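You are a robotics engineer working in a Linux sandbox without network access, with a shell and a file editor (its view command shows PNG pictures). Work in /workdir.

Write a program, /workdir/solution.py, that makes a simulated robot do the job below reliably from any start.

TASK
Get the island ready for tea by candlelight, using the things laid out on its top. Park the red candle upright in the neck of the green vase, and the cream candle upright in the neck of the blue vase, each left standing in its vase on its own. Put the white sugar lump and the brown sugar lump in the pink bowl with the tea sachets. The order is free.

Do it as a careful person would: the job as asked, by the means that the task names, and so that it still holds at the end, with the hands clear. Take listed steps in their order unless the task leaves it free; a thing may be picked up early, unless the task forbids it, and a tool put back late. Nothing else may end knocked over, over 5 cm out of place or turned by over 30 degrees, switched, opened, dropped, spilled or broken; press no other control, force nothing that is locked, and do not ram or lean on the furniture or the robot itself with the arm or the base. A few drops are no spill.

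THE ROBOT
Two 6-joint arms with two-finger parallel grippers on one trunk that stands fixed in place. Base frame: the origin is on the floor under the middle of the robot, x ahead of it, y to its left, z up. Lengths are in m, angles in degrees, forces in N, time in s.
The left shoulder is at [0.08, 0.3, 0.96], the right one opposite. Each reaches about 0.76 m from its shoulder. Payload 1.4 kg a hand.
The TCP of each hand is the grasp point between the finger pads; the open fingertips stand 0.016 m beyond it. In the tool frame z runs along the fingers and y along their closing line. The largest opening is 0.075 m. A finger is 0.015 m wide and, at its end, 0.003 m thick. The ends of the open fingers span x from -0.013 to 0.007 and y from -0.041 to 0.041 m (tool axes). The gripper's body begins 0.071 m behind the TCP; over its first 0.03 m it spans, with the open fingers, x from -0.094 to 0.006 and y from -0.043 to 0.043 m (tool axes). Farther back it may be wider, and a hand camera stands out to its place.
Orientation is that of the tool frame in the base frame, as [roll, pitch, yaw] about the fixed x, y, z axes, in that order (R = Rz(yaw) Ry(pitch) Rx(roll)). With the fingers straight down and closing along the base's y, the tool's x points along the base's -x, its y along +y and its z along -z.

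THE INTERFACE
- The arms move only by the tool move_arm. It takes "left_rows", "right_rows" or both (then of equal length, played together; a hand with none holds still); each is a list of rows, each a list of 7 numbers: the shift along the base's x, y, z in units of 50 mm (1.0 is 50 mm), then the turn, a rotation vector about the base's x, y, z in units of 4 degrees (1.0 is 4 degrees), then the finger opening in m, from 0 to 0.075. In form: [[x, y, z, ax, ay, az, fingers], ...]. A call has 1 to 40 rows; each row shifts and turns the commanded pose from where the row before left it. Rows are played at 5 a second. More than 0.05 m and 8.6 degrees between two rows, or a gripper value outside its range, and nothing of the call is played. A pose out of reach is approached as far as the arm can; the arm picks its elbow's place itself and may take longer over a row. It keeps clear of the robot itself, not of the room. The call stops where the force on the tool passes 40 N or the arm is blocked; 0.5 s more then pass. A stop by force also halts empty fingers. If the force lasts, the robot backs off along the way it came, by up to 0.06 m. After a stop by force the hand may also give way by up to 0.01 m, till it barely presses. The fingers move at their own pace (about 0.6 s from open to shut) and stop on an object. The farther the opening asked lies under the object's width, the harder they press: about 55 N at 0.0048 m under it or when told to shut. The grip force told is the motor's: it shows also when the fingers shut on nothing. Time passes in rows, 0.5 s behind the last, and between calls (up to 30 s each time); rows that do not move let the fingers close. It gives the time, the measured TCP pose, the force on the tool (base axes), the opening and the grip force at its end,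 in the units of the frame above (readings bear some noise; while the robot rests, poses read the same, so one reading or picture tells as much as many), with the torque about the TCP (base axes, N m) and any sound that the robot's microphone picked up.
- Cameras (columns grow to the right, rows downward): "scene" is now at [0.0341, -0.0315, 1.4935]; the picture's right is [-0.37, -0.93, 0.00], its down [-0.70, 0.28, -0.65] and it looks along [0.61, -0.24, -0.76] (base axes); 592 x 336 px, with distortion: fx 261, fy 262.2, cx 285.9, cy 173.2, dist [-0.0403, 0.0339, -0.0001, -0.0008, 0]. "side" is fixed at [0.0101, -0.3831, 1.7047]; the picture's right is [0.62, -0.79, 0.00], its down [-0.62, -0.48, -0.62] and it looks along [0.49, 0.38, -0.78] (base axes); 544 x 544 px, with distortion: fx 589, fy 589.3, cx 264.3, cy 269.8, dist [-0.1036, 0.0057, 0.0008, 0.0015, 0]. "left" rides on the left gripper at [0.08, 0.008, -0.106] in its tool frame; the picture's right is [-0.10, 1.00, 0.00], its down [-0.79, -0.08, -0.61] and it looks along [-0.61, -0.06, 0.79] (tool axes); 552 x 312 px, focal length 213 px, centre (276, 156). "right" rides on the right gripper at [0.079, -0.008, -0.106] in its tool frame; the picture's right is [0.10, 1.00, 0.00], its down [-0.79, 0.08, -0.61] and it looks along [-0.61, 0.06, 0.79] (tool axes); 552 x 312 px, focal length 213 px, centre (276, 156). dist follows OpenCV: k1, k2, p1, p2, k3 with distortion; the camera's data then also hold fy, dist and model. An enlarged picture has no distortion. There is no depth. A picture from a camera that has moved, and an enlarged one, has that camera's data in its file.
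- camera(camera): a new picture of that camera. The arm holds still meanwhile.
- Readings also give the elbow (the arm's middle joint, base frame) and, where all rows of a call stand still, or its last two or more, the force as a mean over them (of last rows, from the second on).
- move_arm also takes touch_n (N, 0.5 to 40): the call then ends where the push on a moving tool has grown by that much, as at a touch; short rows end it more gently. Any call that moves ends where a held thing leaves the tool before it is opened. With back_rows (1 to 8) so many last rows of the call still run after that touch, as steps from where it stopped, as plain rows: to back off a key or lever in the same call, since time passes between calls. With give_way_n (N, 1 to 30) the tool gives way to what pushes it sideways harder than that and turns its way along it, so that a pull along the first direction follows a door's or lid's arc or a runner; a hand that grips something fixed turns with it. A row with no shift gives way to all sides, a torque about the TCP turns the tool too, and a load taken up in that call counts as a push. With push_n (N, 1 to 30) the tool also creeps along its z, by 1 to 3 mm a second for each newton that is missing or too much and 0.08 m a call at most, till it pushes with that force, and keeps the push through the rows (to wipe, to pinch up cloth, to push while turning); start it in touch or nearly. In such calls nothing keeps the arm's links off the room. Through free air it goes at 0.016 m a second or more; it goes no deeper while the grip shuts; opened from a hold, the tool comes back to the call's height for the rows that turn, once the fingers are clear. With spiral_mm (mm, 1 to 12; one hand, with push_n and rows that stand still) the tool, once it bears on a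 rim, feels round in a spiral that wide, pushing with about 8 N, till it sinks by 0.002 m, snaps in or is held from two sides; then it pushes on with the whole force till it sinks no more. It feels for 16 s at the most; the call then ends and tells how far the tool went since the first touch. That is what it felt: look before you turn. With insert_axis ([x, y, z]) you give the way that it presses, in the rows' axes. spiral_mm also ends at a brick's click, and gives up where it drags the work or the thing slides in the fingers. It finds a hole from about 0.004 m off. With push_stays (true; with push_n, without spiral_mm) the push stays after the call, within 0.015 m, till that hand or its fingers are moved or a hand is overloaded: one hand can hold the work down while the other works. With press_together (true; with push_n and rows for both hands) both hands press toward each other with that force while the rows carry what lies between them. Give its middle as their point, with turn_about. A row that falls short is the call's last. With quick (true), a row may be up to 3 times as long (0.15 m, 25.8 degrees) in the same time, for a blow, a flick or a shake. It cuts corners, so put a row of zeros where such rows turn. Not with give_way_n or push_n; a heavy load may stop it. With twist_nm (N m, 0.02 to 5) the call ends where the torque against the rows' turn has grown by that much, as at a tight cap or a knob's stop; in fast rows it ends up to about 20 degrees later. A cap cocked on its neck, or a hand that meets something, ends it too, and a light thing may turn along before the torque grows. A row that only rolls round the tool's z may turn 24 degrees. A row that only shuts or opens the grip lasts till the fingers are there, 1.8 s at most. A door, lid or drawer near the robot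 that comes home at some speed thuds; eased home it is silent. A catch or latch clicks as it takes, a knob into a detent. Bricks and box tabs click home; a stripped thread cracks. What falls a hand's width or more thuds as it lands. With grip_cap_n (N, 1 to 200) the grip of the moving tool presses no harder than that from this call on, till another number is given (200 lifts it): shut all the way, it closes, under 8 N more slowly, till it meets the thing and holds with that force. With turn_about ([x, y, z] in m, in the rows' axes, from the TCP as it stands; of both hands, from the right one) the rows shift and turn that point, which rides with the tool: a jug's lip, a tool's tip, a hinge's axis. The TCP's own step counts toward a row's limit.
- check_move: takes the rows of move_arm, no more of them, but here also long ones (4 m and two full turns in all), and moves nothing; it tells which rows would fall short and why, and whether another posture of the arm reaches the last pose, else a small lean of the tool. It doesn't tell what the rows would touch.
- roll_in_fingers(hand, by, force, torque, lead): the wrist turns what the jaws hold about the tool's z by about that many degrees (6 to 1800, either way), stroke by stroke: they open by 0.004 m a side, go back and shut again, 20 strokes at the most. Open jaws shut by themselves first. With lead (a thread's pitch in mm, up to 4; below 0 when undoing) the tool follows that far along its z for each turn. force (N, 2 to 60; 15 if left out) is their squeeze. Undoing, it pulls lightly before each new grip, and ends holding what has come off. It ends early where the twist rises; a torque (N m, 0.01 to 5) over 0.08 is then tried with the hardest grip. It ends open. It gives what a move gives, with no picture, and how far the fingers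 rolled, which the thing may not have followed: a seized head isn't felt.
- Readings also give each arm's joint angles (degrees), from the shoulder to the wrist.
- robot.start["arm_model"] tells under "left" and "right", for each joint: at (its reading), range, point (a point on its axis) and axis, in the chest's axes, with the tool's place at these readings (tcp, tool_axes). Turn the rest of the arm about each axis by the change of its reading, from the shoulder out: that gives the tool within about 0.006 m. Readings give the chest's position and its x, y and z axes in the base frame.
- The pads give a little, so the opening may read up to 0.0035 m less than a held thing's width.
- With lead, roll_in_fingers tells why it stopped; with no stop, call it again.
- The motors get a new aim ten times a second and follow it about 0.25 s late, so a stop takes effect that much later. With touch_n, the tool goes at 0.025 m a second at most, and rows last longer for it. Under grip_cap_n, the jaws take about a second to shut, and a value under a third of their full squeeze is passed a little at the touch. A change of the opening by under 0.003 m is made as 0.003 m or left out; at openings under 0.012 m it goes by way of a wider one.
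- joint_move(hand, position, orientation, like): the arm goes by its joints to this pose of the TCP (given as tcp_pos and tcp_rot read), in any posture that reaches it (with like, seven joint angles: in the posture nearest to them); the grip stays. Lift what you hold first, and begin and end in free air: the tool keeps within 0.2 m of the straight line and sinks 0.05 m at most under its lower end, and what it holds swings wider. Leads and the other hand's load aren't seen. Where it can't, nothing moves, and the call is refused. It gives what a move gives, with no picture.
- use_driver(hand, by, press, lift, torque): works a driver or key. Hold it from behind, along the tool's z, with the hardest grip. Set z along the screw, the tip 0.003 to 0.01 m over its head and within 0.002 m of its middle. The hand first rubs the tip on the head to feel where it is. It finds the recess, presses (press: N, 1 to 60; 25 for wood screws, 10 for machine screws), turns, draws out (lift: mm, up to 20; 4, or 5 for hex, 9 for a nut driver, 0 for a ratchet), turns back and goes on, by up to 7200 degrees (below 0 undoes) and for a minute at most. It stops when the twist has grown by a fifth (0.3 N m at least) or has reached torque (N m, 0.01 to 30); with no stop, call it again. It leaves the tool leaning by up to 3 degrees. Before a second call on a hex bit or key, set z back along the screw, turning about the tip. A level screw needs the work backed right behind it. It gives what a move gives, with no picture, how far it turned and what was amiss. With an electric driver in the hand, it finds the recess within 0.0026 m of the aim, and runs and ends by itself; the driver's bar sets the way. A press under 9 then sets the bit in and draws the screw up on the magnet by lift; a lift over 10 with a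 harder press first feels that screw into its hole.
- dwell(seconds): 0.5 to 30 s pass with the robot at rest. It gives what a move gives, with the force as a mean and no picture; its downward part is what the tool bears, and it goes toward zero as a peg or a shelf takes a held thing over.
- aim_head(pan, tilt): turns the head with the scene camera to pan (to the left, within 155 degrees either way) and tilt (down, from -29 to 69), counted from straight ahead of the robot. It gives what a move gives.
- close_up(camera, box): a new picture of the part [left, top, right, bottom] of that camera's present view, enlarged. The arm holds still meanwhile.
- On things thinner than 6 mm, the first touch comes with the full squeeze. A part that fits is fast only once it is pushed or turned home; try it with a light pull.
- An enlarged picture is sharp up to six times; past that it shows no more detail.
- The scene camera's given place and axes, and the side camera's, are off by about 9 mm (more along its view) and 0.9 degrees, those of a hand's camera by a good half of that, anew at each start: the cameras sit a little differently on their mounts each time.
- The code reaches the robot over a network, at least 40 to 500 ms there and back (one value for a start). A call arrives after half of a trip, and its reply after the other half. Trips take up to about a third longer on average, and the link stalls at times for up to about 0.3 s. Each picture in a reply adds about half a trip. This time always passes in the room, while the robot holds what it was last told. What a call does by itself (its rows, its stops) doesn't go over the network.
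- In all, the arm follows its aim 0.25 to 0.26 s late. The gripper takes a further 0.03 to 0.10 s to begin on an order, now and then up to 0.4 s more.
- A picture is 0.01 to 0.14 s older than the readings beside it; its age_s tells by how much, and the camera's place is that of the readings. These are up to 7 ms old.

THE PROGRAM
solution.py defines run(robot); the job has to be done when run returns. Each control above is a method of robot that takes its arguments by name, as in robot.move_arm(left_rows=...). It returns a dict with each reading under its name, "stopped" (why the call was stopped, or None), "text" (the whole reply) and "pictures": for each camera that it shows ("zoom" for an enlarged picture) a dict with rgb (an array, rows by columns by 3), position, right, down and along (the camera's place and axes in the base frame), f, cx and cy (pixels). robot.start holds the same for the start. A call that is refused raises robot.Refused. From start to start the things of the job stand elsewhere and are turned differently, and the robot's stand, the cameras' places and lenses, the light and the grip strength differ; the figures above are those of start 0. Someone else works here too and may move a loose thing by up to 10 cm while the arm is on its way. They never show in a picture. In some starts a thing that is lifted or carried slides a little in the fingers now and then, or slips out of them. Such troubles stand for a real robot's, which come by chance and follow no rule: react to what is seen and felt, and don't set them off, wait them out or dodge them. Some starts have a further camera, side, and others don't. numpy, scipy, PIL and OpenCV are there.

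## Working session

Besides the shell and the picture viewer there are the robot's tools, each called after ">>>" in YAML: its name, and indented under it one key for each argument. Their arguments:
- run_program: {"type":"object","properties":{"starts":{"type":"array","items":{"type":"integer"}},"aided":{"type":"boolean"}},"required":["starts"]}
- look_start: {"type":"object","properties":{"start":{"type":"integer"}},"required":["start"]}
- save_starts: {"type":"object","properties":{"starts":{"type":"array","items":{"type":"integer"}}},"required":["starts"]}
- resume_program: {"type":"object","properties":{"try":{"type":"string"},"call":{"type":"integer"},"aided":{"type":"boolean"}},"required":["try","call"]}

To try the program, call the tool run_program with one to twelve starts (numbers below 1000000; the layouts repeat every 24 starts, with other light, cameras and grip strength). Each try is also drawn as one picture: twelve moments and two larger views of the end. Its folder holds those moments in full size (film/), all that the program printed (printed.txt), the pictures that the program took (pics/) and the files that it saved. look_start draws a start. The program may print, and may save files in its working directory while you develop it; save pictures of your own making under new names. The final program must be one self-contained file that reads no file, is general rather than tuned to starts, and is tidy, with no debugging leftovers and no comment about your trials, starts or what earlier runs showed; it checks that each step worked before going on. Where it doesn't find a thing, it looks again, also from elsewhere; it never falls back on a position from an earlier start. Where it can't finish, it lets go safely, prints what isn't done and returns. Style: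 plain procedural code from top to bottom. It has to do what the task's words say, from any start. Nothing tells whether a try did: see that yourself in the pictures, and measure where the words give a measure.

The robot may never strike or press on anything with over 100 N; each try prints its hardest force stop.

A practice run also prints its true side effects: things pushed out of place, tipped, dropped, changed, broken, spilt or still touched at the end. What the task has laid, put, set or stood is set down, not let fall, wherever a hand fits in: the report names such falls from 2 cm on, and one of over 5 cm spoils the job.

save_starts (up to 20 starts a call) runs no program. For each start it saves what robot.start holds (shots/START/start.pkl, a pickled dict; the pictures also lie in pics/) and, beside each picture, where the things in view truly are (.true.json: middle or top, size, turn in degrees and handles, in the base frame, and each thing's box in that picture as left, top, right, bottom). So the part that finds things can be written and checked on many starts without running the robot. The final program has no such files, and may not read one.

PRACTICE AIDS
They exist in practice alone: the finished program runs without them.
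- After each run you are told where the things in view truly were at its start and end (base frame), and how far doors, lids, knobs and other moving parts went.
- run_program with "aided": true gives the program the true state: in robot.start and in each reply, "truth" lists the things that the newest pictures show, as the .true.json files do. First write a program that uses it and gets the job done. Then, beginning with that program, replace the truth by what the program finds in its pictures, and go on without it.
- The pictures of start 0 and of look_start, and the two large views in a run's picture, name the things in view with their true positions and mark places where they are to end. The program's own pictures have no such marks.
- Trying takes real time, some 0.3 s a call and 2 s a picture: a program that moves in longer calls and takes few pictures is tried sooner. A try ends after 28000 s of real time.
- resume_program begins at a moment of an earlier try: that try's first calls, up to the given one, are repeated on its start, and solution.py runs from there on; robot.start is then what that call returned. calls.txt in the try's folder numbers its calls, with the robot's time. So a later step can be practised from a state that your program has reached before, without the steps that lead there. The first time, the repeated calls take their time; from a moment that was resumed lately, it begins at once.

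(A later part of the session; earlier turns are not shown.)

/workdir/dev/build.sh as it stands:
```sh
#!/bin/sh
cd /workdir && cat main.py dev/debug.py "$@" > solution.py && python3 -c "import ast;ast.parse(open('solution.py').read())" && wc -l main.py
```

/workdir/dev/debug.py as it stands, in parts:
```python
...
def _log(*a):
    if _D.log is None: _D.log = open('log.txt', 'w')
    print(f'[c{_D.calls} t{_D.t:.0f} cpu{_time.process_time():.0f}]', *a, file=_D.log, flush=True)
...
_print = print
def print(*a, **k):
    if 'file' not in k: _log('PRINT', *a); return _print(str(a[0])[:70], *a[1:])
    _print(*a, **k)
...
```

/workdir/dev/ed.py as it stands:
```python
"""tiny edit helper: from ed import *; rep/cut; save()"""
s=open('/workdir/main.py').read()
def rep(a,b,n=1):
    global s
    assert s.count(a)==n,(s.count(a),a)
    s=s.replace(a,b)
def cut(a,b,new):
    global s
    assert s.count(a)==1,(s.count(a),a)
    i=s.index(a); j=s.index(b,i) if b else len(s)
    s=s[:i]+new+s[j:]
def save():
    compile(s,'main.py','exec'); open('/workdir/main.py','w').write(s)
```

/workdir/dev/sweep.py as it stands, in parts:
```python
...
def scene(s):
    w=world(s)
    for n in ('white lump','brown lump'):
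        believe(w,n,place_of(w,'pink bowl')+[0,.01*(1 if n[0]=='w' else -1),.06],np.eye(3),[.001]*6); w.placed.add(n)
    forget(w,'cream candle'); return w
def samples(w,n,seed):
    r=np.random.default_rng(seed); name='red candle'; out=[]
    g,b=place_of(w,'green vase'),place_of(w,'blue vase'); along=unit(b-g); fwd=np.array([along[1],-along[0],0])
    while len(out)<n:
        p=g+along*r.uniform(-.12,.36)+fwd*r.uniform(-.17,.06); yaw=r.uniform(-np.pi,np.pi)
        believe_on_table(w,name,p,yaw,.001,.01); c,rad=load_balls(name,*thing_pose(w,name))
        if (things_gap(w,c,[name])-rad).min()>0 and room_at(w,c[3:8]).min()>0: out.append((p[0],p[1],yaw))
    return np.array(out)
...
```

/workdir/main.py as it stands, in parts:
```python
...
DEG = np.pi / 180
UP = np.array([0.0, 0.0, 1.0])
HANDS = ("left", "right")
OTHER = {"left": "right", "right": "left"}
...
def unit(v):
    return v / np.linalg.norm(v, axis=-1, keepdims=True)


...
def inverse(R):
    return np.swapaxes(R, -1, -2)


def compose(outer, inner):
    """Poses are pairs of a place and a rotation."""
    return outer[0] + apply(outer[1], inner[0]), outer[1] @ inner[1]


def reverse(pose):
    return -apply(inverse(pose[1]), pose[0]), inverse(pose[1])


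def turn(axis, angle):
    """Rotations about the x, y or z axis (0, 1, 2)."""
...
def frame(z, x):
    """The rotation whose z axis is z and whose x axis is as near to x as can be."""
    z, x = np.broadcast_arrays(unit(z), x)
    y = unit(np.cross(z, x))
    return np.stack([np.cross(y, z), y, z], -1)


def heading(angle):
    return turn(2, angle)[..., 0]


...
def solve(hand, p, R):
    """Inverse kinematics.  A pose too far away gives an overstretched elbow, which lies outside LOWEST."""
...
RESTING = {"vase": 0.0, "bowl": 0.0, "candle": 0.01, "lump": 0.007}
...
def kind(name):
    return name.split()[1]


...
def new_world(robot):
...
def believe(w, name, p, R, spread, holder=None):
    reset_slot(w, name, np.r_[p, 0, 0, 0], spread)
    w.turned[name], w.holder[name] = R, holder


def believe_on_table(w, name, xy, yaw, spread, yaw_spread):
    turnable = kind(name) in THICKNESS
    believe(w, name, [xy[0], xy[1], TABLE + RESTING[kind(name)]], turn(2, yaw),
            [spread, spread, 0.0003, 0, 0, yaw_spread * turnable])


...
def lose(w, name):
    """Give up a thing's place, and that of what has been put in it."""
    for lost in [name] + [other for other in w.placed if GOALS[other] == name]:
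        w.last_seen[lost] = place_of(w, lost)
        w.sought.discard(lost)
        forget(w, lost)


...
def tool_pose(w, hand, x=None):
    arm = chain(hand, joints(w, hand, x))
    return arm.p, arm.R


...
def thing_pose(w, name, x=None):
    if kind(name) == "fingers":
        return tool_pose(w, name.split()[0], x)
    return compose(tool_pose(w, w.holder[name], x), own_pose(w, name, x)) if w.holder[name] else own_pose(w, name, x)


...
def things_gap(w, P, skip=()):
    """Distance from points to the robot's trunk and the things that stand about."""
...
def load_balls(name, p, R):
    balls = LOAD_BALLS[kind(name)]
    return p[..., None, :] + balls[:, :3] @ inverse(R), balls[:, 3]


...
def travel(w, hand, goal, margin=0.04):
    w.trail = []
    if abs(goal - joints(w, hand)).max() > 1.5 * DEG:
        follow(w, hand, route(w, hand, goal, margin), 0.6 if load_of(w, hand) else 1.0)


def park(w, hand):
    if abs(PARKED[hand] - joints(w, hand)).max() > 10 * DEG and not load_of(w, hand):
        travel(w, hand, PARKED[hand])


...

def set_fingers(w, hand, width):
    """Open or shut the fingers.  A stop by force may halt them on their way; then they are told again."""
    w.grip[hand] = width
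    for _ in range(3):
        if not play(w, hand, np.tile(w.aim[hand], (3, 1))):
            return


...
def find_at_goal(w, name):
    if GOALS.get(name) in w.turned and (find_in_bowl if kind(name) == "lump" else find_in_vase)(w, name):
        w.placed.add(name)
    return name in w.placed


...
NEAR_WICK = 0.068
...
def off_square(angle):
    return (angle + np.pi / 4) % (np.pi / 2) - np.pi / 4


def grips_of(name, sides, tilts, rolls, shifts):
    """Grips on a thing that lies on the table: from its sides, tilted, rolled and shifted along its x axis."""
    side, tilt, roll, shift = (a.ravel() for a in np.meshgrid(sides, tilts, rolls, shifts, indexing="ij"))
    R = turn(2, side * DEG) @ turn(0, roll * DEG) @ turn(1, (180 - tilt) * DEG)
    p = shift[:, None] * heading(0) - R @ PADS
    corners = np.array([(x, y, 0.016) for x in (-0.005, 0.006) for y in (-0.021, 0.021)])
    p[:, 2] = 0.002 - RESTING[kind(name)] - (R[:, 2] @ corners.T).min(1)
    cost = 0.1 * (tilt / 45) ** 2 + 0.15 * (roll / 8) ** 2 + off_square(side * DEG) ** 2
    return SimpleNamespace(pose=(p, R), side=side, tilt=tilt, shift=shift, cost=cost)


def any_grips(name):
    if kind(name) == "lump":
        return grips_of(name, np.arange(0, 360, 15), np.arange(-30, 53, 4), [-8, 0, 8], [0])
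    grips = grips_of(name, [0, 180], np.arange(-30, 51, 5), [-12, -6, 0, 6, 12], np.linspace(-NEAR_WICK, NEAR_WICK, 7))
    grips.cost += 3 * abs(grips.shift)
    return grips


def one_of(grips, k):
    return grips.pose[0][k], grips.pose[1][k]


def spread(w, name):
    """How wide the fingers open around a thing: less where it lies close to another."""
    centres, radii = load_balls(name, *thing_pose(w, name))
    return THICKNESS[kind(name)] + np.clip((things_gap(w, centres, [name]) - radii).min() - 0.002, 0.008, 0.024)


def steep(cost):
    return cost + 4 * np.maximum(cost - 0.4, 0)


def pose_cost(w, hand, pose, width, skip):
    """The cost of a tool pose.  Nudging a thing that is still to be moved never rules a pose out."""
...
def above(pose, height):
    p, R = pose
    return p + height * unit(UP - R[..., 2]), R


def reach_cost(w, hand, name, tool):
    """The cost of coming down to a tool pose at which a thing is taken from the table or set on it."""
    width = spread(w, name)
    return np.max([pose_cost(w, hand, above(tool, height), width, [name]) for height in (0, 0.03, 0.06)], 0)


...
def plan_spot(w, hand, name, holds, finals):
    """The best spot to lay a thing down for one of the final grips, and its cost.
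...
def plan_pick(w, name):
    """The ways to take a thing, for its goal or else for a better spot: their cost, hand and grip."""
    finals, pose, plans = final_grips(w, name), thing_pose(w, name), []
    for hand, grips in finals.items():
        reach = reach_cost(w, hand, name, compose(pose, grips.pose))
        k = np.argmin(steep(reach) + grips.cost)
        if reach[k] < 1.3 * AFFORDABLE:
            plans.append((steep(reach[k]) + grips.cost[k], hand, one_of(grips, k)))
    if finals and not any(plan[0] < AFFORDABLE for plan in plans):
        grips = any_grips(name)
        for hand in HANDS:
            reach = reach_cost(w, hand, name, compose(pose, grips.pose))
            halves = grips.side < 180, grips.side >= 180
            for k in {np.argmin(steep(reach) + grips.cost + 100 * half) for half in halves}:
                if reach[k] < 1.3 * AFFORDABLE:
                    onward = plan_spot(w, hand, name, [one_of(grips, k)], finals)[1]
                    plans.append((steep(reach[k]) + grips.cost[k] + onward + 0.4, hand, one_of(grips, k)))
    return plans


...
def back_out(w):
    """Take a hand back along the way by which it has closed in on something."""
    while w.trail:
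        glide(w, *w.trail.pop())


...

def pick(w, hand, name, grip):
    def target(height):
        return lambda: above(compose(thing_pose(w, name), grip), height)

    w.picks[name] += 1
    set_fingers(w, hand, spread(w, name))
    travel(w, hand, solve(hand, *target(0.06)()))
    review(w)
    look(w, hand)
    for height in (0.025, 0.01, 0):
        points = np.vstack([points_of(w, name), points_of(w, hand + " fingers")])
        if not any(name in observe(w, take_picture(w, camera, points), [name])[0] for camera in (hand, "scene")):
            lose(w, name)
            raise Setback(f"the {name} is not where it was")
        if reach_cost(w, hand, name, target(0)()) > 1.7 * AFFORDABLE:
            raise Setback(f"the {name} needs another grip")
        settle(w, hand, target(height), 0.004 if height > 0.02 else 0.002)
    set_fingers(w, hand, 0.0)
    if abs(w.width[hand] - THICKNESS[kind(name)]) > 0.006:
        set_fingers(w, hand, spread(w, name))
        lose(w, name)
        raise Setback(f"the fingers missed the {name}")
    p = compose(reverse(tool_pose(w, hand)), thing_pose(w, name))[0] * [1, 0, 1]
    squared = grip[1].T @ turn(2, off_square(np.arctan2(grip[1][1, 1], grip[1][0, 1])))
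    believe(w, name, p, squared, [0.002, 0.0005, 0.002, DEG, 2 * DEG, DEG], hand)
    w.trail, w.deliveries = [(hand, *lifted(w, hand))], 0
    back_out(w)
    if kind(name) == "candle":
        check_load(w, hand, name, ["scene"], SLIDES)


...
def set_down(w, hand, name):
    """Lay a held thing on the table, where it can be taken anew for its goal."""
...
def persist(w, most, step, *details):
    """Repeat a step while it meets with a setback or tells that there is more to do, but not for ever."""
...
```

View /tmp/sweep.png

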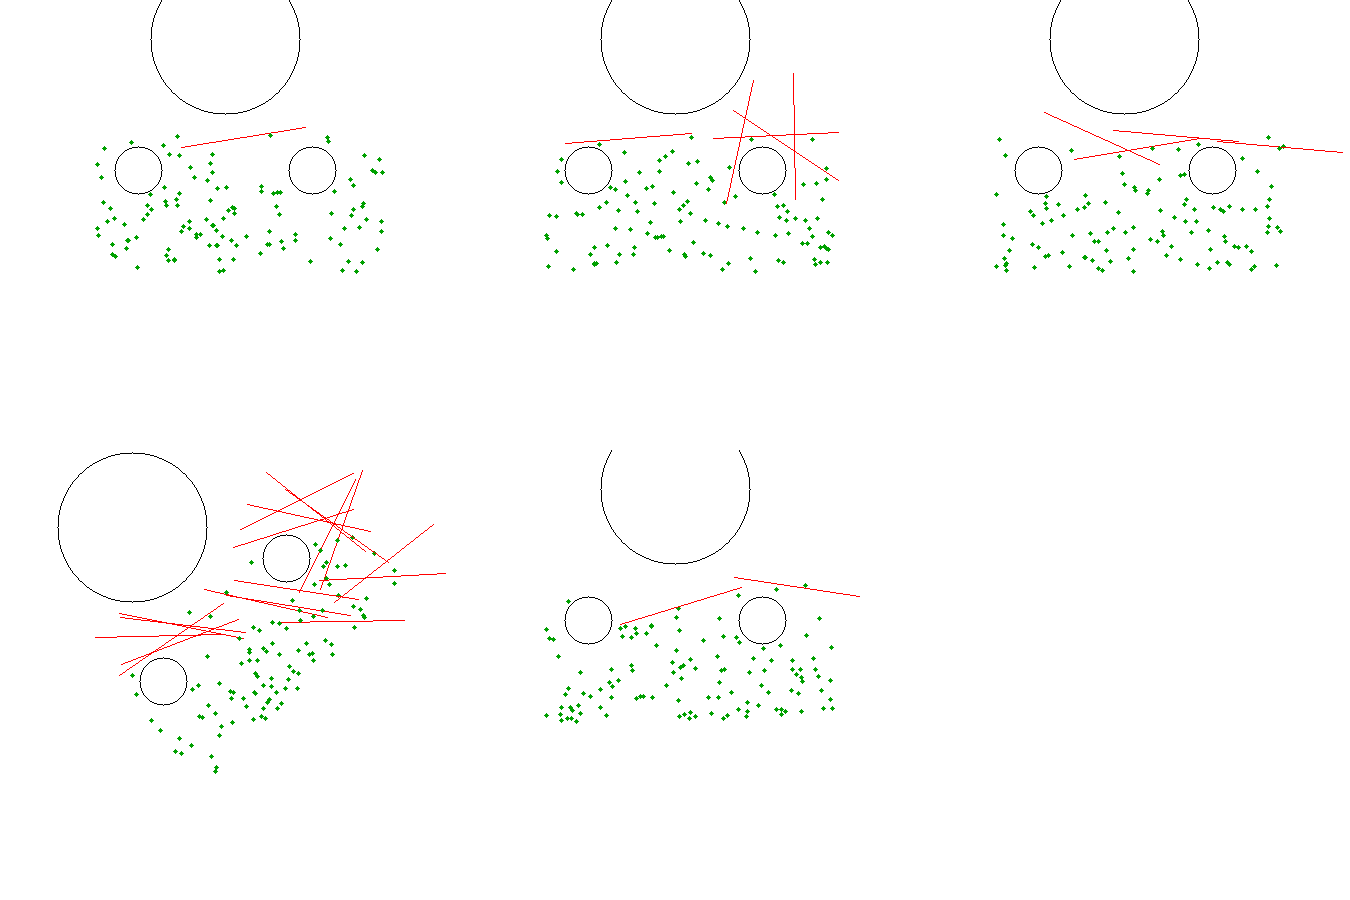

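```bash
cd /workdir/dev; cat > sweep2.py <<'E'
from sweep import *
name='red candle'
def rolled(w,n,seed):
    r=np.random.default_rng(seed); out=[]
    for x,y,yaw in samples(w,n*6,seed):
        d=heading(yaw+np.pi/2)[:2]*r.choice([-1,1]); p=np.array([x,y])
        for k in range(60):
            believe_on_table(w,name,p+.002*d,yaw,.001,.01); c,rad=load_balls(name,*thing_pose(w,name))
            if (things_gap(w,c,[name])-rad).min()<-.001: out.append((*p,yaw)); break
            p=p+.002*d
        if len(out)>=n: break
    return np.array(out)
def variant(sides,rolls,heights):
    g=grips_of(name,sides,np.arange(-30,51,5),rolls,np.linspace(-NEAR_WICK,NEAR_WICK,7))
    def f(w):
        pose=thing_pose(w,name); tool=compose(pose,g.pose); skew=abs(np.sin(g.side*DEG))
        out=9
        for h in HANDS:
            for sk in np.unique(skew.round(3)):
                m=abs(skew-sk)<.01; t=(tool[0][m],tool[1][m]); width=spread(w,name)+.03*sk
                out=min(out,np.max([pose_cost(w,h,above(t,z),width,[name]) for z in heights],0).min())
        return out
    return f
R12=[-12,-6,0,6,12]; R24=[-24,-18,-12,-6,0,6,12,18,24]
V={'now':variant([0,180],R12,(0,.03,.06)),'low':variant([0,180],R12,(0,.03)),'roll18':variant([0,180],R24[1:-1],(0,.03,.06)),'roll24':variant([0,180],R24,(0,.03,.06)),
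   'roll24low':variant([0,180],R24,(0,.03)),'skew20':variant([0,180,20,-20,160,200],R12,(0,.03,.06)),'skew35':variant([0,180,20,-20,160,200,35,-35,145,215],R12,(0,.03,.06))}
if __name__=='__main__':
  for s in (0,1,2,19,20):
    w=scene(s); S=rolled(w,100,s)
    if s==2: S[0]=(.564,.172,78*DEG)
    res={k:[] for k in V}
    for x,y,yaw in S:
        believe_on_table(w,name,(x,y),yaw,.001,.01)
        for k,f in V.items(): res[k].append(f(w) if k=='now' or res['now'][-1]>=.78 else 0)
    print(s,len(S),{k:round(float((np.array(v)<.78).mean()),2) for k,v in res.items()},flush=True)
    if s==2: print('   482:',{k:round(float(v[0]),2) for k,v in res.items()})
E
python3 sweep2.py
```

```text
0 100 {'now': 0.94, 'low': 0.97, 'roll18': 0.99, 'roll24': 0.99, 'roll24low': 0.99, 'skew20': 0.99, 'skew35': 1.0}
1 100 {'now': 0.94, 'low': 0.94, 'roll18': 0.96, 'roll24': 0.99, 'roll24low': 0.99, 'skew20': 0.98, 'skew35': 0.99}
2 100 {'now': 0.83, 'low': 0.87, 'roll18': 0.88, 'roll24': 0.91, 'roll24low': 0.93, 'skew20': 0.93, 'skew35': 0.97}
   482: {'now': 1.81, 'low': 0.04, 'roll18': 0.04, 'roll24': 0.04, 'roll24low': 0.04, 'skew20': 0.03, 'skew35': 0.02}
19 100 {'now': 0.72, 'low': 0.74, 'roll18': 0.77, 'roll24': 0.85, 'roll24low': 0.86, 'skew20': 0.83, 'skew35': 0.85}
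20 100 {'now': 0.95, 'low': 0.98, 'roll18': 0.98, 'roll24': 0.99, 'roll24low': 0.99, 'skew20': 0.99, 'skew35': 0.99}
```

```bash
cd /workdir/dev && python3 - <<'E'
from ed import *
rep('''    corners = np.array([(x, y, 0.016) for x in (-0.005, 0.006) for y in (-0.021, 0.021)])
    p[:, 2] = 0.002 - RESTING[kind(name)] - (R[:, 2] @ corners.T).min(1)
''','''    lowest = (R[:, 2] @ np.array([(-0.005, 0, 0.016), (0.006, 0, 0.016)]).T).min(1)
    p[:, 2] = 0.002 - RESTING[kind(name)] - lowest + np.minimum(0.021 * abs(R[:, 2, 1]), 0.0045)
''')
rep('''    grips = grips_of(name, [0, 180], np.arange(-30, 51, 5), [-12, -6, 0, 6, 12], np.linspace(-NEAR_WICK, NEAR_WICK, 7))
''','''    shifts = np.linspace(-NEAR_WICK, NEAR_WICK, 7)
    grips = grips_of(name, [0, 180], np.arange(-30, 51, 5), np.arange(-24, 25, 6), shifts)
''')
rep('''def spread(w, name):
''','''def squared(grip):
    """A grip as it is once the pads have turned the thing to face them."""
    p, R = reverse(grip)
    R = R @ turn(2, off_square(np.arctan2(R[1, 1], R[1, 0])))
    return reverse((p * [1, 0, 1], frame(R[:, 2] * [1, 0, 1], R[:, 0])))


def spread(w, name):
''')
rep('''plan_spot(w, hand, name, [one_of(grips, k)], finals)[1]''','''plan_spot(w, hand, name, [squared(one_of(grips, k))], finals)[1]''')
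rep('''def pick(w, hand, name, grip):
    def target(height):''','''def pick(w, hand, name, grip):
    """Take a thing from the table.  A rolled grip has one finger low, so the fingers open less for it."""
    def target(height):''')
rep('''    w.picks[name] += 1
    set_fingers(w, hand, spread(w, name))
''','''    w.picks[name] += 1
    width = min(spread(w, name), 0.0115 / max(abs(grip[1][2, 1]), 0.1))
    set_fingers(w, hand, width)
''')
rep('''        set_fingers(w, hand, spread(w, name))
        lose(w, name)
''','''        set_fingers(w, hand, width)
        lose(w, name)
''')
rep('''    squared = grip[1].T @ turn(2, off_square(np.arctan2(grip[1][1, 1], grip[1][0, 1])))
    believe(w, name, p, squared, [0.002, 0.0005, 0.002, DEG, 2 * DEG, DEG], hand)
''','''    believe(w, name, p, inverse(squared(grip)[1]), [0.002, 0.0005, 0.002, DEG, 2 * DEG, DEG], hand)
''')
save()
E
cat > chk.py <<'E'
from sweep2 import *
import main_020 as O
for n in ('white lump','red candle'):
    a=M.grips_of(n,[0,15,90,180,255],[-20,0,30],[-12,-8,0,6,12],[0,.05]); b=O.grips_of(n,[0,15,90,180,255],[-20,0,30],[-12,-8,0,6,12],[0,.05])
    print(abs(a.pose[0]-b.pose[0]).max(), abs(a.pose[1]-b.pose[1]).max())
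g=M.grips_of('white lump',[0,30,105,180],[25],[0,8],[0])
for k in range(8):
    G=one_of(g,k); old=G[1].T@turn(2,off_square(np.arctan2(G[1][1,1],G[1][0,1]))); new=squared(G)[1].T
    print(g.side[k],'diff deg %.1f'%np.degrees(Rotation.from_matrix(old@new.T).magnitude()),'y row',new[1].round(3))
w=scene(2); believe_on_table(w,name,(.564,.172),78*DEG,.001,.01)
for c,h,G in plan_pick(w,name): print('%.2f'%c,h,G[0],'roll %.0f'%np.degrees(np.arcsin(G[1][2,1])),np.degrees(solve(h,*compose(thing_pose(w,name),G))).round(), squared(G)[0])
E
python3 chk.py; awk 'length>120' ../main.py | wc -l
```

```text
3.469446951953614e-18 0.0
3.469446951953614e-18 0.0
0 diff deg 0.0 y row [0. 1. 0.]
0 diff deg 8.0 y row [0. 1. 0.]
30 diff deg 0.0 y row [0. 1. 0.]
30 diff deg 8.0 y row [0. 1. 0.]
105 diff deg 0.0 y row [-1.  0.  0.]
105 diff deg 8.0 y row [-1.  0.  0.]
180 diff deg 0.0 y row [ 0. -1.  0.]
180 diff deg 8.0 y row [ 0. -1.  0.]
1.45 left [0.005 0.003 0.013] roll 18 [-10.  40.  63.  60.  26.  92.] [0.005 0.    0.013]
1.59 left [-0.     0.003  0.012] roll -18 [ -7.  41.  63.  58.   6. -86.] [-0.    -0.     0.012]
0
```

```bash
cd /workdir; cat > dev/tail_482.py <<'E'

def _resumed(robot):
    robot.start = dict(robot.dwell(seconds=0.5)); robot.start['pictures'] = {c: robot.camera(camera=c)['pictures'][c] for c in ('left', 'right', 'scene')}
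    global find
    _f = find
    def find(w, name):
        if name == 'cream candle': return find_at_goal(w, name) and None
        if kind(name) == 'lump': return w.sought.add(name)
        return _f(w, name)
    _run0(robot)
_run0, _run = _run, _resumed
E
sh dev/build.sh dev/tail_482.py
```

```text
1579 main.py
```

>>> resume_program:
  try: "021_start482"
  call: 253

```text
start 482: the program ran to its end; ended at 863 s after 166 calls; force stops 0; side effects: none; picture: runs/022_start482/film.png
truly, at the start (base frame, m): dinner candle middle [0.545, 0.21, 0.92], turned -180.0 degrees; dinner candle middle [0.545, 0.29, 0.92], turned -180.0 degrees; sugar lump middle [0.447, 0.34, 0.917], turned 157.0 degrees; tea bowl middle [0.818, 0.245, 0.955], turned 180.0 degrees; brown sugar lump middle [0.445, 0.104, 0.917], turned 78.0 degrees; vase middle [0.6, 0.39, 0.99], turned -180.0 degrees; front left burner cap middle [0.64, -0.365, 0.941], turned -180.0 degrees; vase middle [0.6, 0.1, 0.99], turned -180.0 degrees; top island drawer middle [0.619, -0.52, 0.761], slid to 0.0 (shut 0.0, open 0.445); front right hob knob middle [0.497, -0.665, 0.928], turned to 0.0 degrees (shut 0.0, open 150.0); near island cupboard door middle [0.425, 0.175, 0.508], turned to 0.0 degrees (shut 0.0, open 100.0); left pan support middle [0.74, -0.365, 0.942], turned -90.0 degrees
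truly, at the end (base frame, m): dinner candle middle [0.598, 0.098, 1.019], turned -85.0 degrees; dinner candle middle [0.592, 0.387, 1.019], turned -56.0 degrees; sugar lump middle [0.791, 0.25, 0.973], turned 50.0 degrees; tea bowl middle [0.818, 0.245, 0.955], turned -180.0 degrees; brown sugar lump middle [0.778, 0.215, 0.956], turned 72.0 degrees; rear right hob knob middle [0.497, -0.595, 0.928], turned to 0.0 degrees (shut 0.0, open 150.0); front left hob knob middle [0.497, -0.525, 0.928], turned to 0.0 degrees (shut 0.0, open 150.0); front right hob knob middle [0.497, -0.665, 0.928], turned to 0.0 degrees (shut 0.0, open 150.0); rear left hob knob middle [0.497, -0.455, 0.928], turned to 0.0 degrees (shut 0.0, open 150.0)
truly, parts that move: top island drawer slides from 0 (shut) to 445 (open) mm: 0 at the start, 0 to 0 on the way, 0 at the end; front right hob knob turns from 0 (shut) to 150 (open) degrees: 0 at the start, 0 to 0 on the way, 0 at the end; near island cupboard door turns from 0 (shut) to 100 (open) degrees: 0 at the start, 0 to 0 on the way, 0 at the end; rear right hob knob turns from 0 (shut) to 150 (open) degrees: 0 at the start, 0 to 0 on the way, 0 at the end; front left hob knob turns from 0 (shut) to 150 (open) degrees: 0 at the start, 0 to 0 on the way, 0 at the end; rear left hob knob turns from 0 (shut) to 150 (open) degrees: 0 at the start, 0 to 0 on the way, 0 at the end
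setback: the red candle has slipped out of the fingers
not done: the white lump has not been seen in the pink bowl
not done: the brown lump has not been seen in the pink bowl
calls 166 pics 75 t 861.6 cpu 24
```

```bash
cd /workdir; sed 's/ cpu[0-9]*\]/]/' runs/022_start482/log.txt | grep -m1 -A62 ">> pick" | grep -v "glide\|plan_spot" | sed 's/q \[[^]]*\]//' | cut -c1-150
```

```text
[c53 t634] >> pick left red candle
[c54 t638]    move left 5  F [0.7, 0.8, 2.6] w 0.0284 0.2   
[c54 t638] route left to [-8.6 43.3 44.3 76.4 26.2 94.5] clear [ 52.2  66.4 103.4 138.4 108.3 123.5  82.5  37.2  26.7] min 27 cpu 1.1
[c55 t644]    move left 22  F [0.7, -0.4, 0.3] w 0.0284 0.0   
[c56 t649]    move left 21  F [-0.5, 0.6, 0.8] w 0.0284 0.1   
[c57 t649] v25 scene f735 blue vase 0.90 at [606.5 386.9 909.9]; green vase 0.88 at [604.6  95.1 910.1]; pink bowl 0.98 at [825.2 238.8 910.1]; red ca
[c58 t649] v26 left f213 green vase 0.93 at [604.2  95.4 910.1]; red candle 1.00 at [569.2 168.9 919.9] 
[c59 t649] v27 left f313 red candle 1.00 at [569.2 168.8 919.9] 
[c60 t653]    move left 10  F [2.6, -0.2, 0.6] w 0.0284 0.1   
[c61 t655]    move left 4  F [-2.3, 1.3, -1.2] w 0.0284 0.0   
[c62 t655] v28 left f313 red candle 1.00 at [569.1 168.7 920. ] 
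[c63 t658]    move left 7  F [3.2, 0.4, 0.6] w 0.0284 0.0   
[c64 t659]    move left 3  F [5.6, -0.6, 0.3] w 0.0284 0.1   
[c65 t659] v29 left f313 red candle 1.00 at [569.1 168.7 920. ] 
[c66 t661]    move left 5  F [4.9, 0.6, 1.1] w 0.0284 0.0   
[c67 t663]    move left 4  F [2.8, 0.5, -0.3] w 0.0284 0.0   
[c68 t664]    move left 3  F [-1.2, 1.1, -1.1] w 0.0284 0.1   
[c69 t666]    move left 5  F [-0.9, 0.8, 0.3] w 0.0205 59.6   
[c70 t669]    move left 10  F [0.2, -0.1, -0.9] w 0.0 40.8 stopped in row 7 (left hand): the held thing left the tool; the commanded pose is now the  
[c70 t669] PRINT setback: the red candle has slipped out of the fingers
[c70 t669] >> find red candle
[c70 t669] route left to [ 70. -15.  75.  75.   0.   0.] clear [ 33.   41.   73.7 100.5 139.8 138.2 106.4  69.9  53.5] min 33 cpu 1.1
[c71 t675]    move left 21  F [5.3, 2.8, 4.0] w 0.0 41.1   
[c72 t680]    move left 20  F [0.6, 1.0, 1.6] w 0.0 41.0   
[c73 t680] v30 scene f909 green vase 0.94 at [604.4  95.2 910.1] 
[c74 t680] v31 scene f928 green vase 0.94 at [604.4  95.2 910.1] 
[c75 t680] v32 scene f873 green vase 0.95 at [604.4  95.2 910.1] 
[c76 t680] v33 scene f897 green vase 0.92 at [604.4  95.2 910.1] 
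[c77 t680] v34 scene f955 green vase 0.94 at [604.5  95.2 910.1] 
[c77 t680] AT GOAL red candle False 
[c79 t680] find red candle in v35 True [(36, 0.83), (36, 1.0)] at [565.5 168.3 920. ]
[c79 t680] >> fetch
[c80 t680] v37 scene f728 blue vase 0.95 at [606.8 386.9 909.8]; green vase 0.93 at [604.4  95.  910.1]; pink bowl 0.98 at [825.1 238.5 910.2]; red ca
[c80 t680] plan_pick red candle 1.40 left [ 5.1  2.7 12.7] q[-10.  41.  61.  61.  26.  93.] cpu 0.9
[c80 t680] >> pick left red candle
[c81 t687]    move left 5  F [0.2, -0.9, -1.8] w 0.029 0.0   
[c81 t687] route left to [-8.6 41.9 46.6 75.6 26.4 95. ] clear [ 52.7  68.4 108.8 148.  112.   81.   60.7  35.1  28.1] min 28 cpu 1.1
[c82 t693]    move left 21  F [-4.9, -1.1, -5.5] w 0.029 0.1   
[c83 t698]    move left 20  F [-1.9, 0.5, 0.1] w 0.029 0.0   
[c84 t698] v38 scene f728 blue vase 0.90 at [606.7 386.9 909.8]; green vase 0.88 at [604.4  95.  910.1]; pink bowl 0.98 at [825.1 238.5 910.2]; red ca
[c85 t698] v39 left f213 green vase 0.96 at [604.1  95.3 910.1]; red candle 1.00 at [565.  168.9 920. ] 
[c86 t698] v40 left f314 red candle 1.00 at [565.  168.7 920. ] 
[c87 t703]    move left 14  F [3.1, -0.2, 2.0] w 0.029 0.1   
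[c88 t703] v41 left f314 red candle 1.00 at [565.  168.7 920.1] 
[c89 t705]    move left 7  F [5.2, 0.3, 1.5] w 0.029 0.1   
[c90 t707]    move left 3  F [0.2, 0.0, -0.4] w 0.029 0.0   
[c91 t708]    move left 3  F [-1.6, 0.5, -2.4] w 0.029 0.1   
[c92 t708] v42 left f314 red candle 1.00 at [565.  168.7 920.1] 
[c93 t710]    move left 5  F [2.2, 0.4, 1.2] w 0.029 0.2   
```

```bash
cd /workdir; cat > dev/tail_roll.py <<'E'

_SAVE = False
def _rolls(robot):
    w = new_world(robot); persist(w, 4, survey)
    for hand in HANDS: persist(w, 3, calibrate, hand)
    name = 'red candle'; out = []
    for roll in (24, 18, 24, 0, 24, 18, 24, 0, 24, 18):
        if name not in w.turned: persist(w, 3, find, name)
        if name not in w.turned: break
        g = grips_of(name, [0, 180], np.arange(-30, 51, 5), [-roll, roll], np.linspace(-NEAR_WICK, NEAR_WICK, 7)); g.cost += 3 * abs(g.shift)
        cs = {h: steep(reach_cost(w, h, name, compose(thing_pose(w, name), g.pose))) + g.cost for h in HANDS}
        hand = min(HANDS, key=lambda h: cs[h].min()); res = 'ok'
        try:
            park(w, OTHER[hand]); _log('ROLL', roll); pick(w, hand, name, one_of(g, cs[hand].argmin())); res = f'held{w.width[hand]*1000:.1f}'
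            travel(w, hand, solve(hand, *above(tool_pose(w, hand), 0.02))); set_down(w, hand, name)
        except Setback as e:
            res += '!' + str(e)[-28:]; back_out(w)
        out.append(f'{roll}:{res}')
    for hand in HANDS: persist(w, 5, clear_hand, hand)
    _print(' '.join(out))
_run = _rolls
E
sh dev/build.sh dev/tail_roll.py
```

```text
1579 main.py
```

>>> run_program:
  starts: [312,485,481]
  aided: true

```text
start 312: the program ran to its end; ended at 690 s after 373 calls; force stops 0; side effects: none; picture: runs/023_start312/film.png
truly, at the start (base frame, m): dinner candle middle [0.495, -0.14, 0.92], turned -180.0 degrees; vase top [0.55, -0.25, 0.914], turned -180.0 degrees; dinner candle middle [0.495, -0.06, 0.92], turned -180.0 degrees; vase top [0.55, 0.04, 0.914], turned -180.0 degrees; sugar lump middle [0.485, 0.054, 0.917], turned 90.0 degrees; tea bowl middle [0.768, -0.105, 0.955], turned 180.0 degrees; brown sugar lump middle [0.383, -0.27, 0.917], turned -94.0 degrees; vase middle [0.55, -0.25, 0.99], turned -180.0 degrees; vase middle [0.55, 0.04, 0.99], turned -180.0 degrees; near island cupboard door middle [0.375, -0.175, 0.508], turned to 0.0 degrees (shut 0.0, open 100.0)
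truly, at the end (base frame, m): dinner candle middle [0.383, -0.429, 0.92], turned -91.0 degrees; vase top [0.55, -0.25, 0.914], turned -180.0 degrees; dinner candle middle [0.495, -0.06, 0.92], turned -180.0 degrees; vase top [0.55, 0.04, 0.914], turned -180.0 degrees; sugar lump middle [0.485, 0.054, 0.917], turned 90.0 degrees; tea bowl middle [0.768, -0.105, 0.955], turned 180.0 degrees; brown sugar lump middle [0.383, -0.27, 0.917], turned -94.0 degrees
truly, parts that move: near island cupboard door turns from 0 (shut) to 100 (open) degrees: 0 at the start, 0 to 0 on the way, 0 at the end; rear left hob knob turns from 0 (shut) to 150 (open) degrees: 0 at the start, 0 to 0 on the way, 0 at the end; front left hob knob turns from 0 (shut) to 150 (open) degrees: 0 at the start, 0 to 0 on the way, 0 at the end
24:held19.6 18:held20.5 24:held20.5 0:held19.4 24:held20.5 18:held20.5 24:held19.8 0:held19.4 24:held20.5 18:held20.5
calls 373 pics 158 t 689.6 cpu 78

start 485: the program ran to its end; ended at 567 s after 328 calls; force stops 1, the hardest at 40 N; side effects: none; picture: runs/023_start485/film.png
truly, at the start (base frame, m): dinner candle middle [0.495, -0.14, 0.92], turned -180.0 degrees; dinner candle middle [0.495, -0.06, 0.92], turned -180.0 degrees; vase top [0.55, 0.04, 0.914], turned -180.0 degrees; sugar lump middle [0.392, 0.09, 0.917], turned 39.0 degrees; tea bowl middle [0.768, -0.105, 0.955], turned 180.0 degrees; brown sugar lump middle [0.478, -0.241, 0.917], turned -127.0 degrees; vase middle [0.55, -0.25, 0.99], turned -180.0 degrees; vase middle [0.55, 0.04, 0.99], turned -180.0 degrees; near island cupboard door middle [0.375, -0.175, 0.508], turned to 0.0 degrees (shut 0.0, open 100.0)
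truly, at the end (base frame, m): dinner candle middle [0.399, -0.281, 0.92], turned 91.0 degrees; dinner candle middle [0.495, -0.06, 0.92], turned -180.0 degrees; vase top [0.55, 0.04, 0.914], turned -180.0 degrees; sugar lump middle [0.392, 0.09, 0.917], turned 39.0 degrees; tea bowl middle [0.768, -0.105, 0.955], turned 180.0 degrees; brown sugar lump middle [0.478, -0.241, 0.917], turned -127.0 degrees
truly, parts that move: near island cupboard door turns from 0 (shut) to 100 (open) degrees: 0 at the start, 0 to 0 on the way, 0 at the end; rear left hob knob turns from 0 (shut) to 150 (open) degrees: 0 at the start, 0 to 0 on the way, 0 at the end
24:ok!s slipped out of the fingers 18:held20.5 24:held20.8 0:ok!s slipped out of the fingers 24:held20.8!s slipped out of the fingers 18:held20.5 24:held20.8 0:held19.2 24:ok!pose is now the measured one 18:held20.8
calls 328 pics 139 t 566.6 cpu 65

start 481: the program ran to its end; ended at 709 s after 375 calls; force stops 0; side effects: none; picture: runs/023_start481/film.png
truly, at the start (base frame, m): dinner candle middle [0.495, -0.34, 0.92], turned -180.0 degrees; dinner candle middle [0.495, -0.26, 0.92], turned -180.0 degrees; sugar lump middle [0.441, -0.119, 0.917], turned 39.0 degrees; tea bowl middle [0.768, -0.305, 0.955], turned 180.0 degrees; brown sugar lump middle [0.4, -0.568, 0.917], turned 147.0 degrees; vase middle [0.55, -0.45, 0.99], turned -180.0 degrees; vase middle [0.55, -0.16, 0.99], turned -180.0 degrees; near island cupboard door middle [0.375, -0.375, 0.508], turned to 0.0 degrees (shut 0.0, open 100.0)
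truly, at the end (base frame, m): dinner candle middle [0.385, -0.411, 0.92], turned -90.0 degrees; dinner candle middle [0.495, -0.26, 0.92], turned -180.0 degrees; sugar lump middle [0.441, -0.119, 0.917], turned 39.0 degrees; tea bowl middle [0.768, -0.305, 0.955], turned 180.0 degrees; brown sugar lump middle [0.4, -0.568, 0.917], turned 147.0 degrees
truly, parts that move: near island cupboard door turns from 0 (shut) to 100 (open) degrees: 0 at the start, 0 to 0 on the way, 0 at the end
24:held19.9 18:held20.7 24:held20.7 0:held19.5 24:held20.7 18:held20.7 24:held20.7 0:held19.5 24:held20.7 18:held20.7
calls 375 pics 158 t 708.9 cpu 81
```

```bash
cd /workdir; f=runs/023_start485/log.txt; sed 's/ cpu[0-9]*\]/]/' $f | grep -B12 -A7 "move.*stopped.*force\|move.*stopped.* N" | grep -v "plan_spot" | sed 's/q \[[^]]*\] F/F/; s/asked \[[^]]*\]//; s/dq.*//' | cut -c1-170 | tail -22; echo; sed 's/ cpu[0-9]*\]/]/' $f | grep -B1 "held thing left" | grep move | sed 's/q \[[^]]*\] F/F/' | cut -c1-110; grep -c "" $f; grep "check_load" runs/023_start*/log.txt | grep -o "start[0-9]*\|e\[[^]]*\]" | paste - - | awk 'NR%4==1' | tr '\n' ' '
```

```text
[c283 t495] v125 right f275 red candle 1.00 e[ 3.1 -5.  -0. ] yaw-0 tilt est0.0 true90 
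[c284 t497]    move right 7 F [0.3, -1.9, 3.5] w 0.0281 0.1   
[c284 t497]    glide  miss [ 2.  -0.3  6.3] 
[c285 t499]    move right 4 F [-0.3, -2.0, 5.3] w 0.0281 0.0   
[c285 t499]    glide  miss [ 2.1 -0.3  5.7] 
[c286 t500]    move right 4 F [-4.0, -1.9, 7.3] w 0.0281 0.0   
[c286 t500]    glide  miss [2.3 0.  5.3] 
[c287 t502]    move right 4 F [-3.3, -2.1, 8.0] w 0.0281 0.0   
[c287 t502]    glide  miss [2.5 0.1 4.8] 
[c288 t503]    move right 3 F [-4.8, 0.2, 10.4] w 0.0281 0.0   
[c288 t503]    glide  miss [ 2.5 -0.1  4.7] 
[c289 t503] v126 right f266 red candle 1.00 e[ 1.1 -6.1 -0.1] yaw-0 tilt est0.0 true89 
[c290 t505]    move right 5 F [-1.0, 0.3, 0.6] w 0.0281 0.0 stopped in row 5 (right hand): the force on the tool passed its limit at 40 N (the reading  
[c291 t506]    move right 5 F [-0.1, 0.1, -2.0] w 0.0281 0.1   
[c291 t506]    glide  miss [-2.7 -0.8 -6.5] 
[c292 t509]    move right 7 F [1.5, 0.3, -1.4] w 0.0281 0.0   
[c292 t509]    glide  miss [ 0.1  2.1 -0.4] 
[c293 t512]    move right 15 F [0.3, 0.9, -1.7] w 0.0281 0.1   
[c293 t512]    glide  miss [ 1.1  0.  -0.9] 
[c293 t512] ROLL 18

[c71 t141]    move right 5 F [0.0, 0.8, 1.7] w 0.0174 57.9   
[c72 t142]    move right 15 F [-0.2, 0.0, 1.0] w 0.0 44.4 stopped in row 4 (right hand): the held thing left t
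[c158 t286]    move right 5 F [-4.2, 1.3, 0.3] w 0.0195 57.6   
[c159 t289]    move right 11 F [0.5, -1.1, -0.4] w 0.0 39.4 stopped in row 8 (right hand): the held thing left
[c179 t320]    move right 12 F [-0.7, -0.5, 0.8] w 0.0 44.4 stopped in row 4 (right hand): the held thing left
512
start312	e[ 3.4  3.6 -1.5] start312	e[ 9.5  1.  -1.6] start312	e[ 8.5 -1.3  0.9] start312	e[ 7.6 -2.1  0.1] start312	e[8.8 0.2 0.1] start481	e[ 6.3 -1.5 -0.3] start481	e[ 6.4 -1.7 -1.3] start481	e[ 7.1 -1.8 -0.7] start481	e[ 6.5 -1.2 -0.9] start481	e[ 7.7 -3.  -1.6] start485	e[ 6.  -3.2  1.1] start485	e[ 2.6 -4.3  0.2] start485	e[ 2.7 -5.   1. ] start485	e[ 1.9 -2.9  2.3] 
```

```bash
cd /workdir/dev; cat > stall.py <<'E'
import re,glob,numpy as np
out=[]
for f in sorted(glob.glob('/workdir/runs/0[12][569 03]_*/log.txt')):
    if not re.search(r'/0(15|16|19|20|23)_',f): continue
    inpick=False; last=None; n=0
    for l in open(f):
        if '>> ' in l: inpick='>> pick' in l; last=None; n=0; what=l.split('>>')[1].strip()
        if not inpick: continue
        m=re.search(r'glide asked.*miss \[([^]]*)\]',l)
        if m: last=np.array(m.group(1).split(),float); n+=1
        elif last is not None and (re.search(r'\] v\d+ ',l) or re.search(r' w 0\.0[012]\d* [3-6]\d\.',l)):
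            out.append((last[2],np.linalg.norm(last),n,f.split('/')[-2],what,l.split()[0])); last=None; n=0
            if '] v' not in l: inpick=False
z=np.array([o[0] for o in out]); print(len(z),np.percentile(z,[50,90,99,99.7]))
for o in sorted(out,reverse=True)[:10]: print(o)
E
python3 stall.py
```

```text
1026 [-0.1     1.5     3.175   3.6925]
(np.float64(5.0), np.float64(5.289612462175278), 5, '016_start128', 'pick right white lump', '[c67')
(np.float64(4.7), np.float64(5.324471804789654), 5, '023_start485', 'pick right red candle', '[c289')
(np.float64(3.7), np.float64(3.9874804074753776), 5, '019_start221', 'pick right cream candle', '[c239')
(np.float64(3.7), np.float64(3.7960505792204615), 1, '019_start217', 'pick right cream candle', '[c214')
(np.float64(3.6), np.float64(3.83275357934736), 1, '020_start322', 'pick right cream candle', '[c267')
(np.float64(3.6), np.float64(3.8288379438153295), 1, '015_start121', 'pick right white lump', '[c63')
(np.float64(3.4), np.float64(3.7067505985701277), 1, '019_start238', 'pick right red candle', '[c179')
(np.float64(3.3), np.float64(3.5637059362410923), 5, '020_start316', 'pick right white lump', '[c69')
(np.float64(3.3), np.float64(3.4999999999999996), 1, '016_start129', 'pick right cream candle', '[c211')
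(np.float64(3.3), np.float64(3.3075670817082456), 2, '015_start122', 'pick left cream candle', '[c295')
```

```bash
cd /workdir; sed 's/ cpu[0-9]*\]/]/' runs/016_start128/log.txt | grep -E "^\[c(6[0-9]|7[0-3]) " | sed 's/q \[[^]]*\] F/F/; s/asked \[[^]]*\]//; s/dq.*lead/lead/' | grep -v "route\|plan" | cut -c1-120
```

```text
[c60 t138] v31 right f213 blue vase 0.96 at [551.7  38.9 910. ]; pink bowl 0.88 at [ 772.  -106.7  910.1]; cream candle 
[c61 t138] v32 right f424 blue vase 0.93 at [551.7  39.  910. ]; white lump 0.95 at [490.8 114.8 917. ] 
[c62 t143]    move right 10 F [-0.4, 0.0, 1.7] w 0.04 0.1   
[c62 t143]    glide  miss [-1.9  4.3  2.5] lead [-0.   1.1 -0.2 -0.  -0.5 -0.2]
[c63 t145]    move right 4 F [-0.1, 1.4, 1.7] w 0.04 0.0   
[c63 t145]    glide  miss [-0.6  2.  -6. ] lead [-0.1  0.2  0.4 -0.2 -0.2 -0.1]
[c64 t147]    move right 4 F [2.5, 5.0, 1.4] w 0.04 0.0   
[c64 t147]    glide  miss [ 0.   0.3 -8.2] lead [-0.1 -0.5 -0.1  0.3  0.2  0.1]
[c65 t148]    move right 4 F [5.4, 5.8, 0.9] w 0.04 0.0   
[c65 t148]    glide  miss [-0.6 -0.7 -5.7] lead [-0.1 -0.9 -0.3  0.2  0.2  0.1]
[c66 t150]    move right 4 F [-0.6, 0.7, 0.2] w 0.04 0.1   
[c66 t150]    glide  miss [1.7 0.3 5. ] lead [ 0.  -0.7  0.2  0.2  0.2  0.2]
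[c67 t150] v33 right f503 blue vase 1.00 at [551.7  39.2 910. ]; white lump 0.95 at [490.8 115.1 917. ] 
[c68 t153]    move right 7 F [4.2, 6.0, 0.7] w 0.04 0.0   
[c68 t153]    glide  miss [-2.8  0.1  1. ] lead [-0.2 -0.2 -0.6  0.4 -0.2 -0.2]
[c69 t155]    move right 4 F [-4.8, -5.8, -1.5] w 0.04 0.0   
[c69 t155]    glide  miss [ 0.1 -0.4  8. ] lead [-0.2  0.3 -0.  -0.1 -0.3 -0. ]
[c70 t156]    move right 4 F [-4.2, -6.0, -2.1] w 0.04 0.0   
[c70 t156]    glide  miss [0.6 0.5 2.9] lead [-0.2  0.7 -0.4  0.4 -0.4  0. ]
[c71 t158]    move right 3 F [-4.0, -4.5, -0.2] w 0.04 0.0   
[c71 t158]    glide  miss [-0.3  0.5  1.2] lead [-0.2  1.1 -0.9  0.8 -0.2  0.1]
[c72 t158] v34 right f611 white lump 0.97 at [490.8 115.3 917. ] 
[c73 t160]    move right 5 F [-5.8, -5.9, -1.4] w 0.04 0.1   
[c73 t160]    glide  miss [-1.6 -1.  -0.3] lead [-0.1  0.5  0.4 -0.7 -0.1 -0.1]
```

```bash
cd /workdir/dev && python3 - <<'E'
from ed import *
rep('''np.minimum(0.021 * abs(R[:, 2, 1]), 0.0045)
''','''np.minimum(0.021 * abs(R[:, 2, 1]), 0.0045)
    p = between_fingers(R, p)
''')
rep('''def grips_of(name, sides, tilts, rolls, shifts):
''','''def between_fingers(R, v):
    """A vector without its part along the closing line of a tool that is turned as R."""
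    return v - R[..., 1] * (R[..., 1] * v).sum(-1, keepdims=True)


def grips_of(name, sides, tilts, rolls, shifts):
''')
rep('''    return p + height * unit(UP - R[..., 2]), R
''','''    return p + height * unit(between_fingers(R, UP) - R[..., 2]), R
''')
save()
E
python3 chk.py | tail -3; python3 sweep.py; cd ..; sed -i 's/for roll in (24, 18, 24, 0, 24, 18, 24, 0, 24, 18):/for roll in (24, 24, 24, 18, 24, 24, 24, 12, 24, 24):/' dev/tail_roll.py; sh dev/build.sh dev/tail_roll.py
```

```text
180 diff deg 8.0 y row [ 0. -1.  0.]
1.43 left [0.005 0.004 0.012] roll 18 [-10.  40.  63.  59.  26.  92.] [0.005 0.    0.013]
1.59 left [-0.     0.004  0.012] roll -18 [ -7.  41.  64.  58.   6. -86.] [-0.    -0.     0.012]
0 ok 1.00 5s
1 ok 1.00 4s
2 ok 0.99 4s
19 ok 0.92 3s
20 ok 1.00 6s
1585 main.py
```

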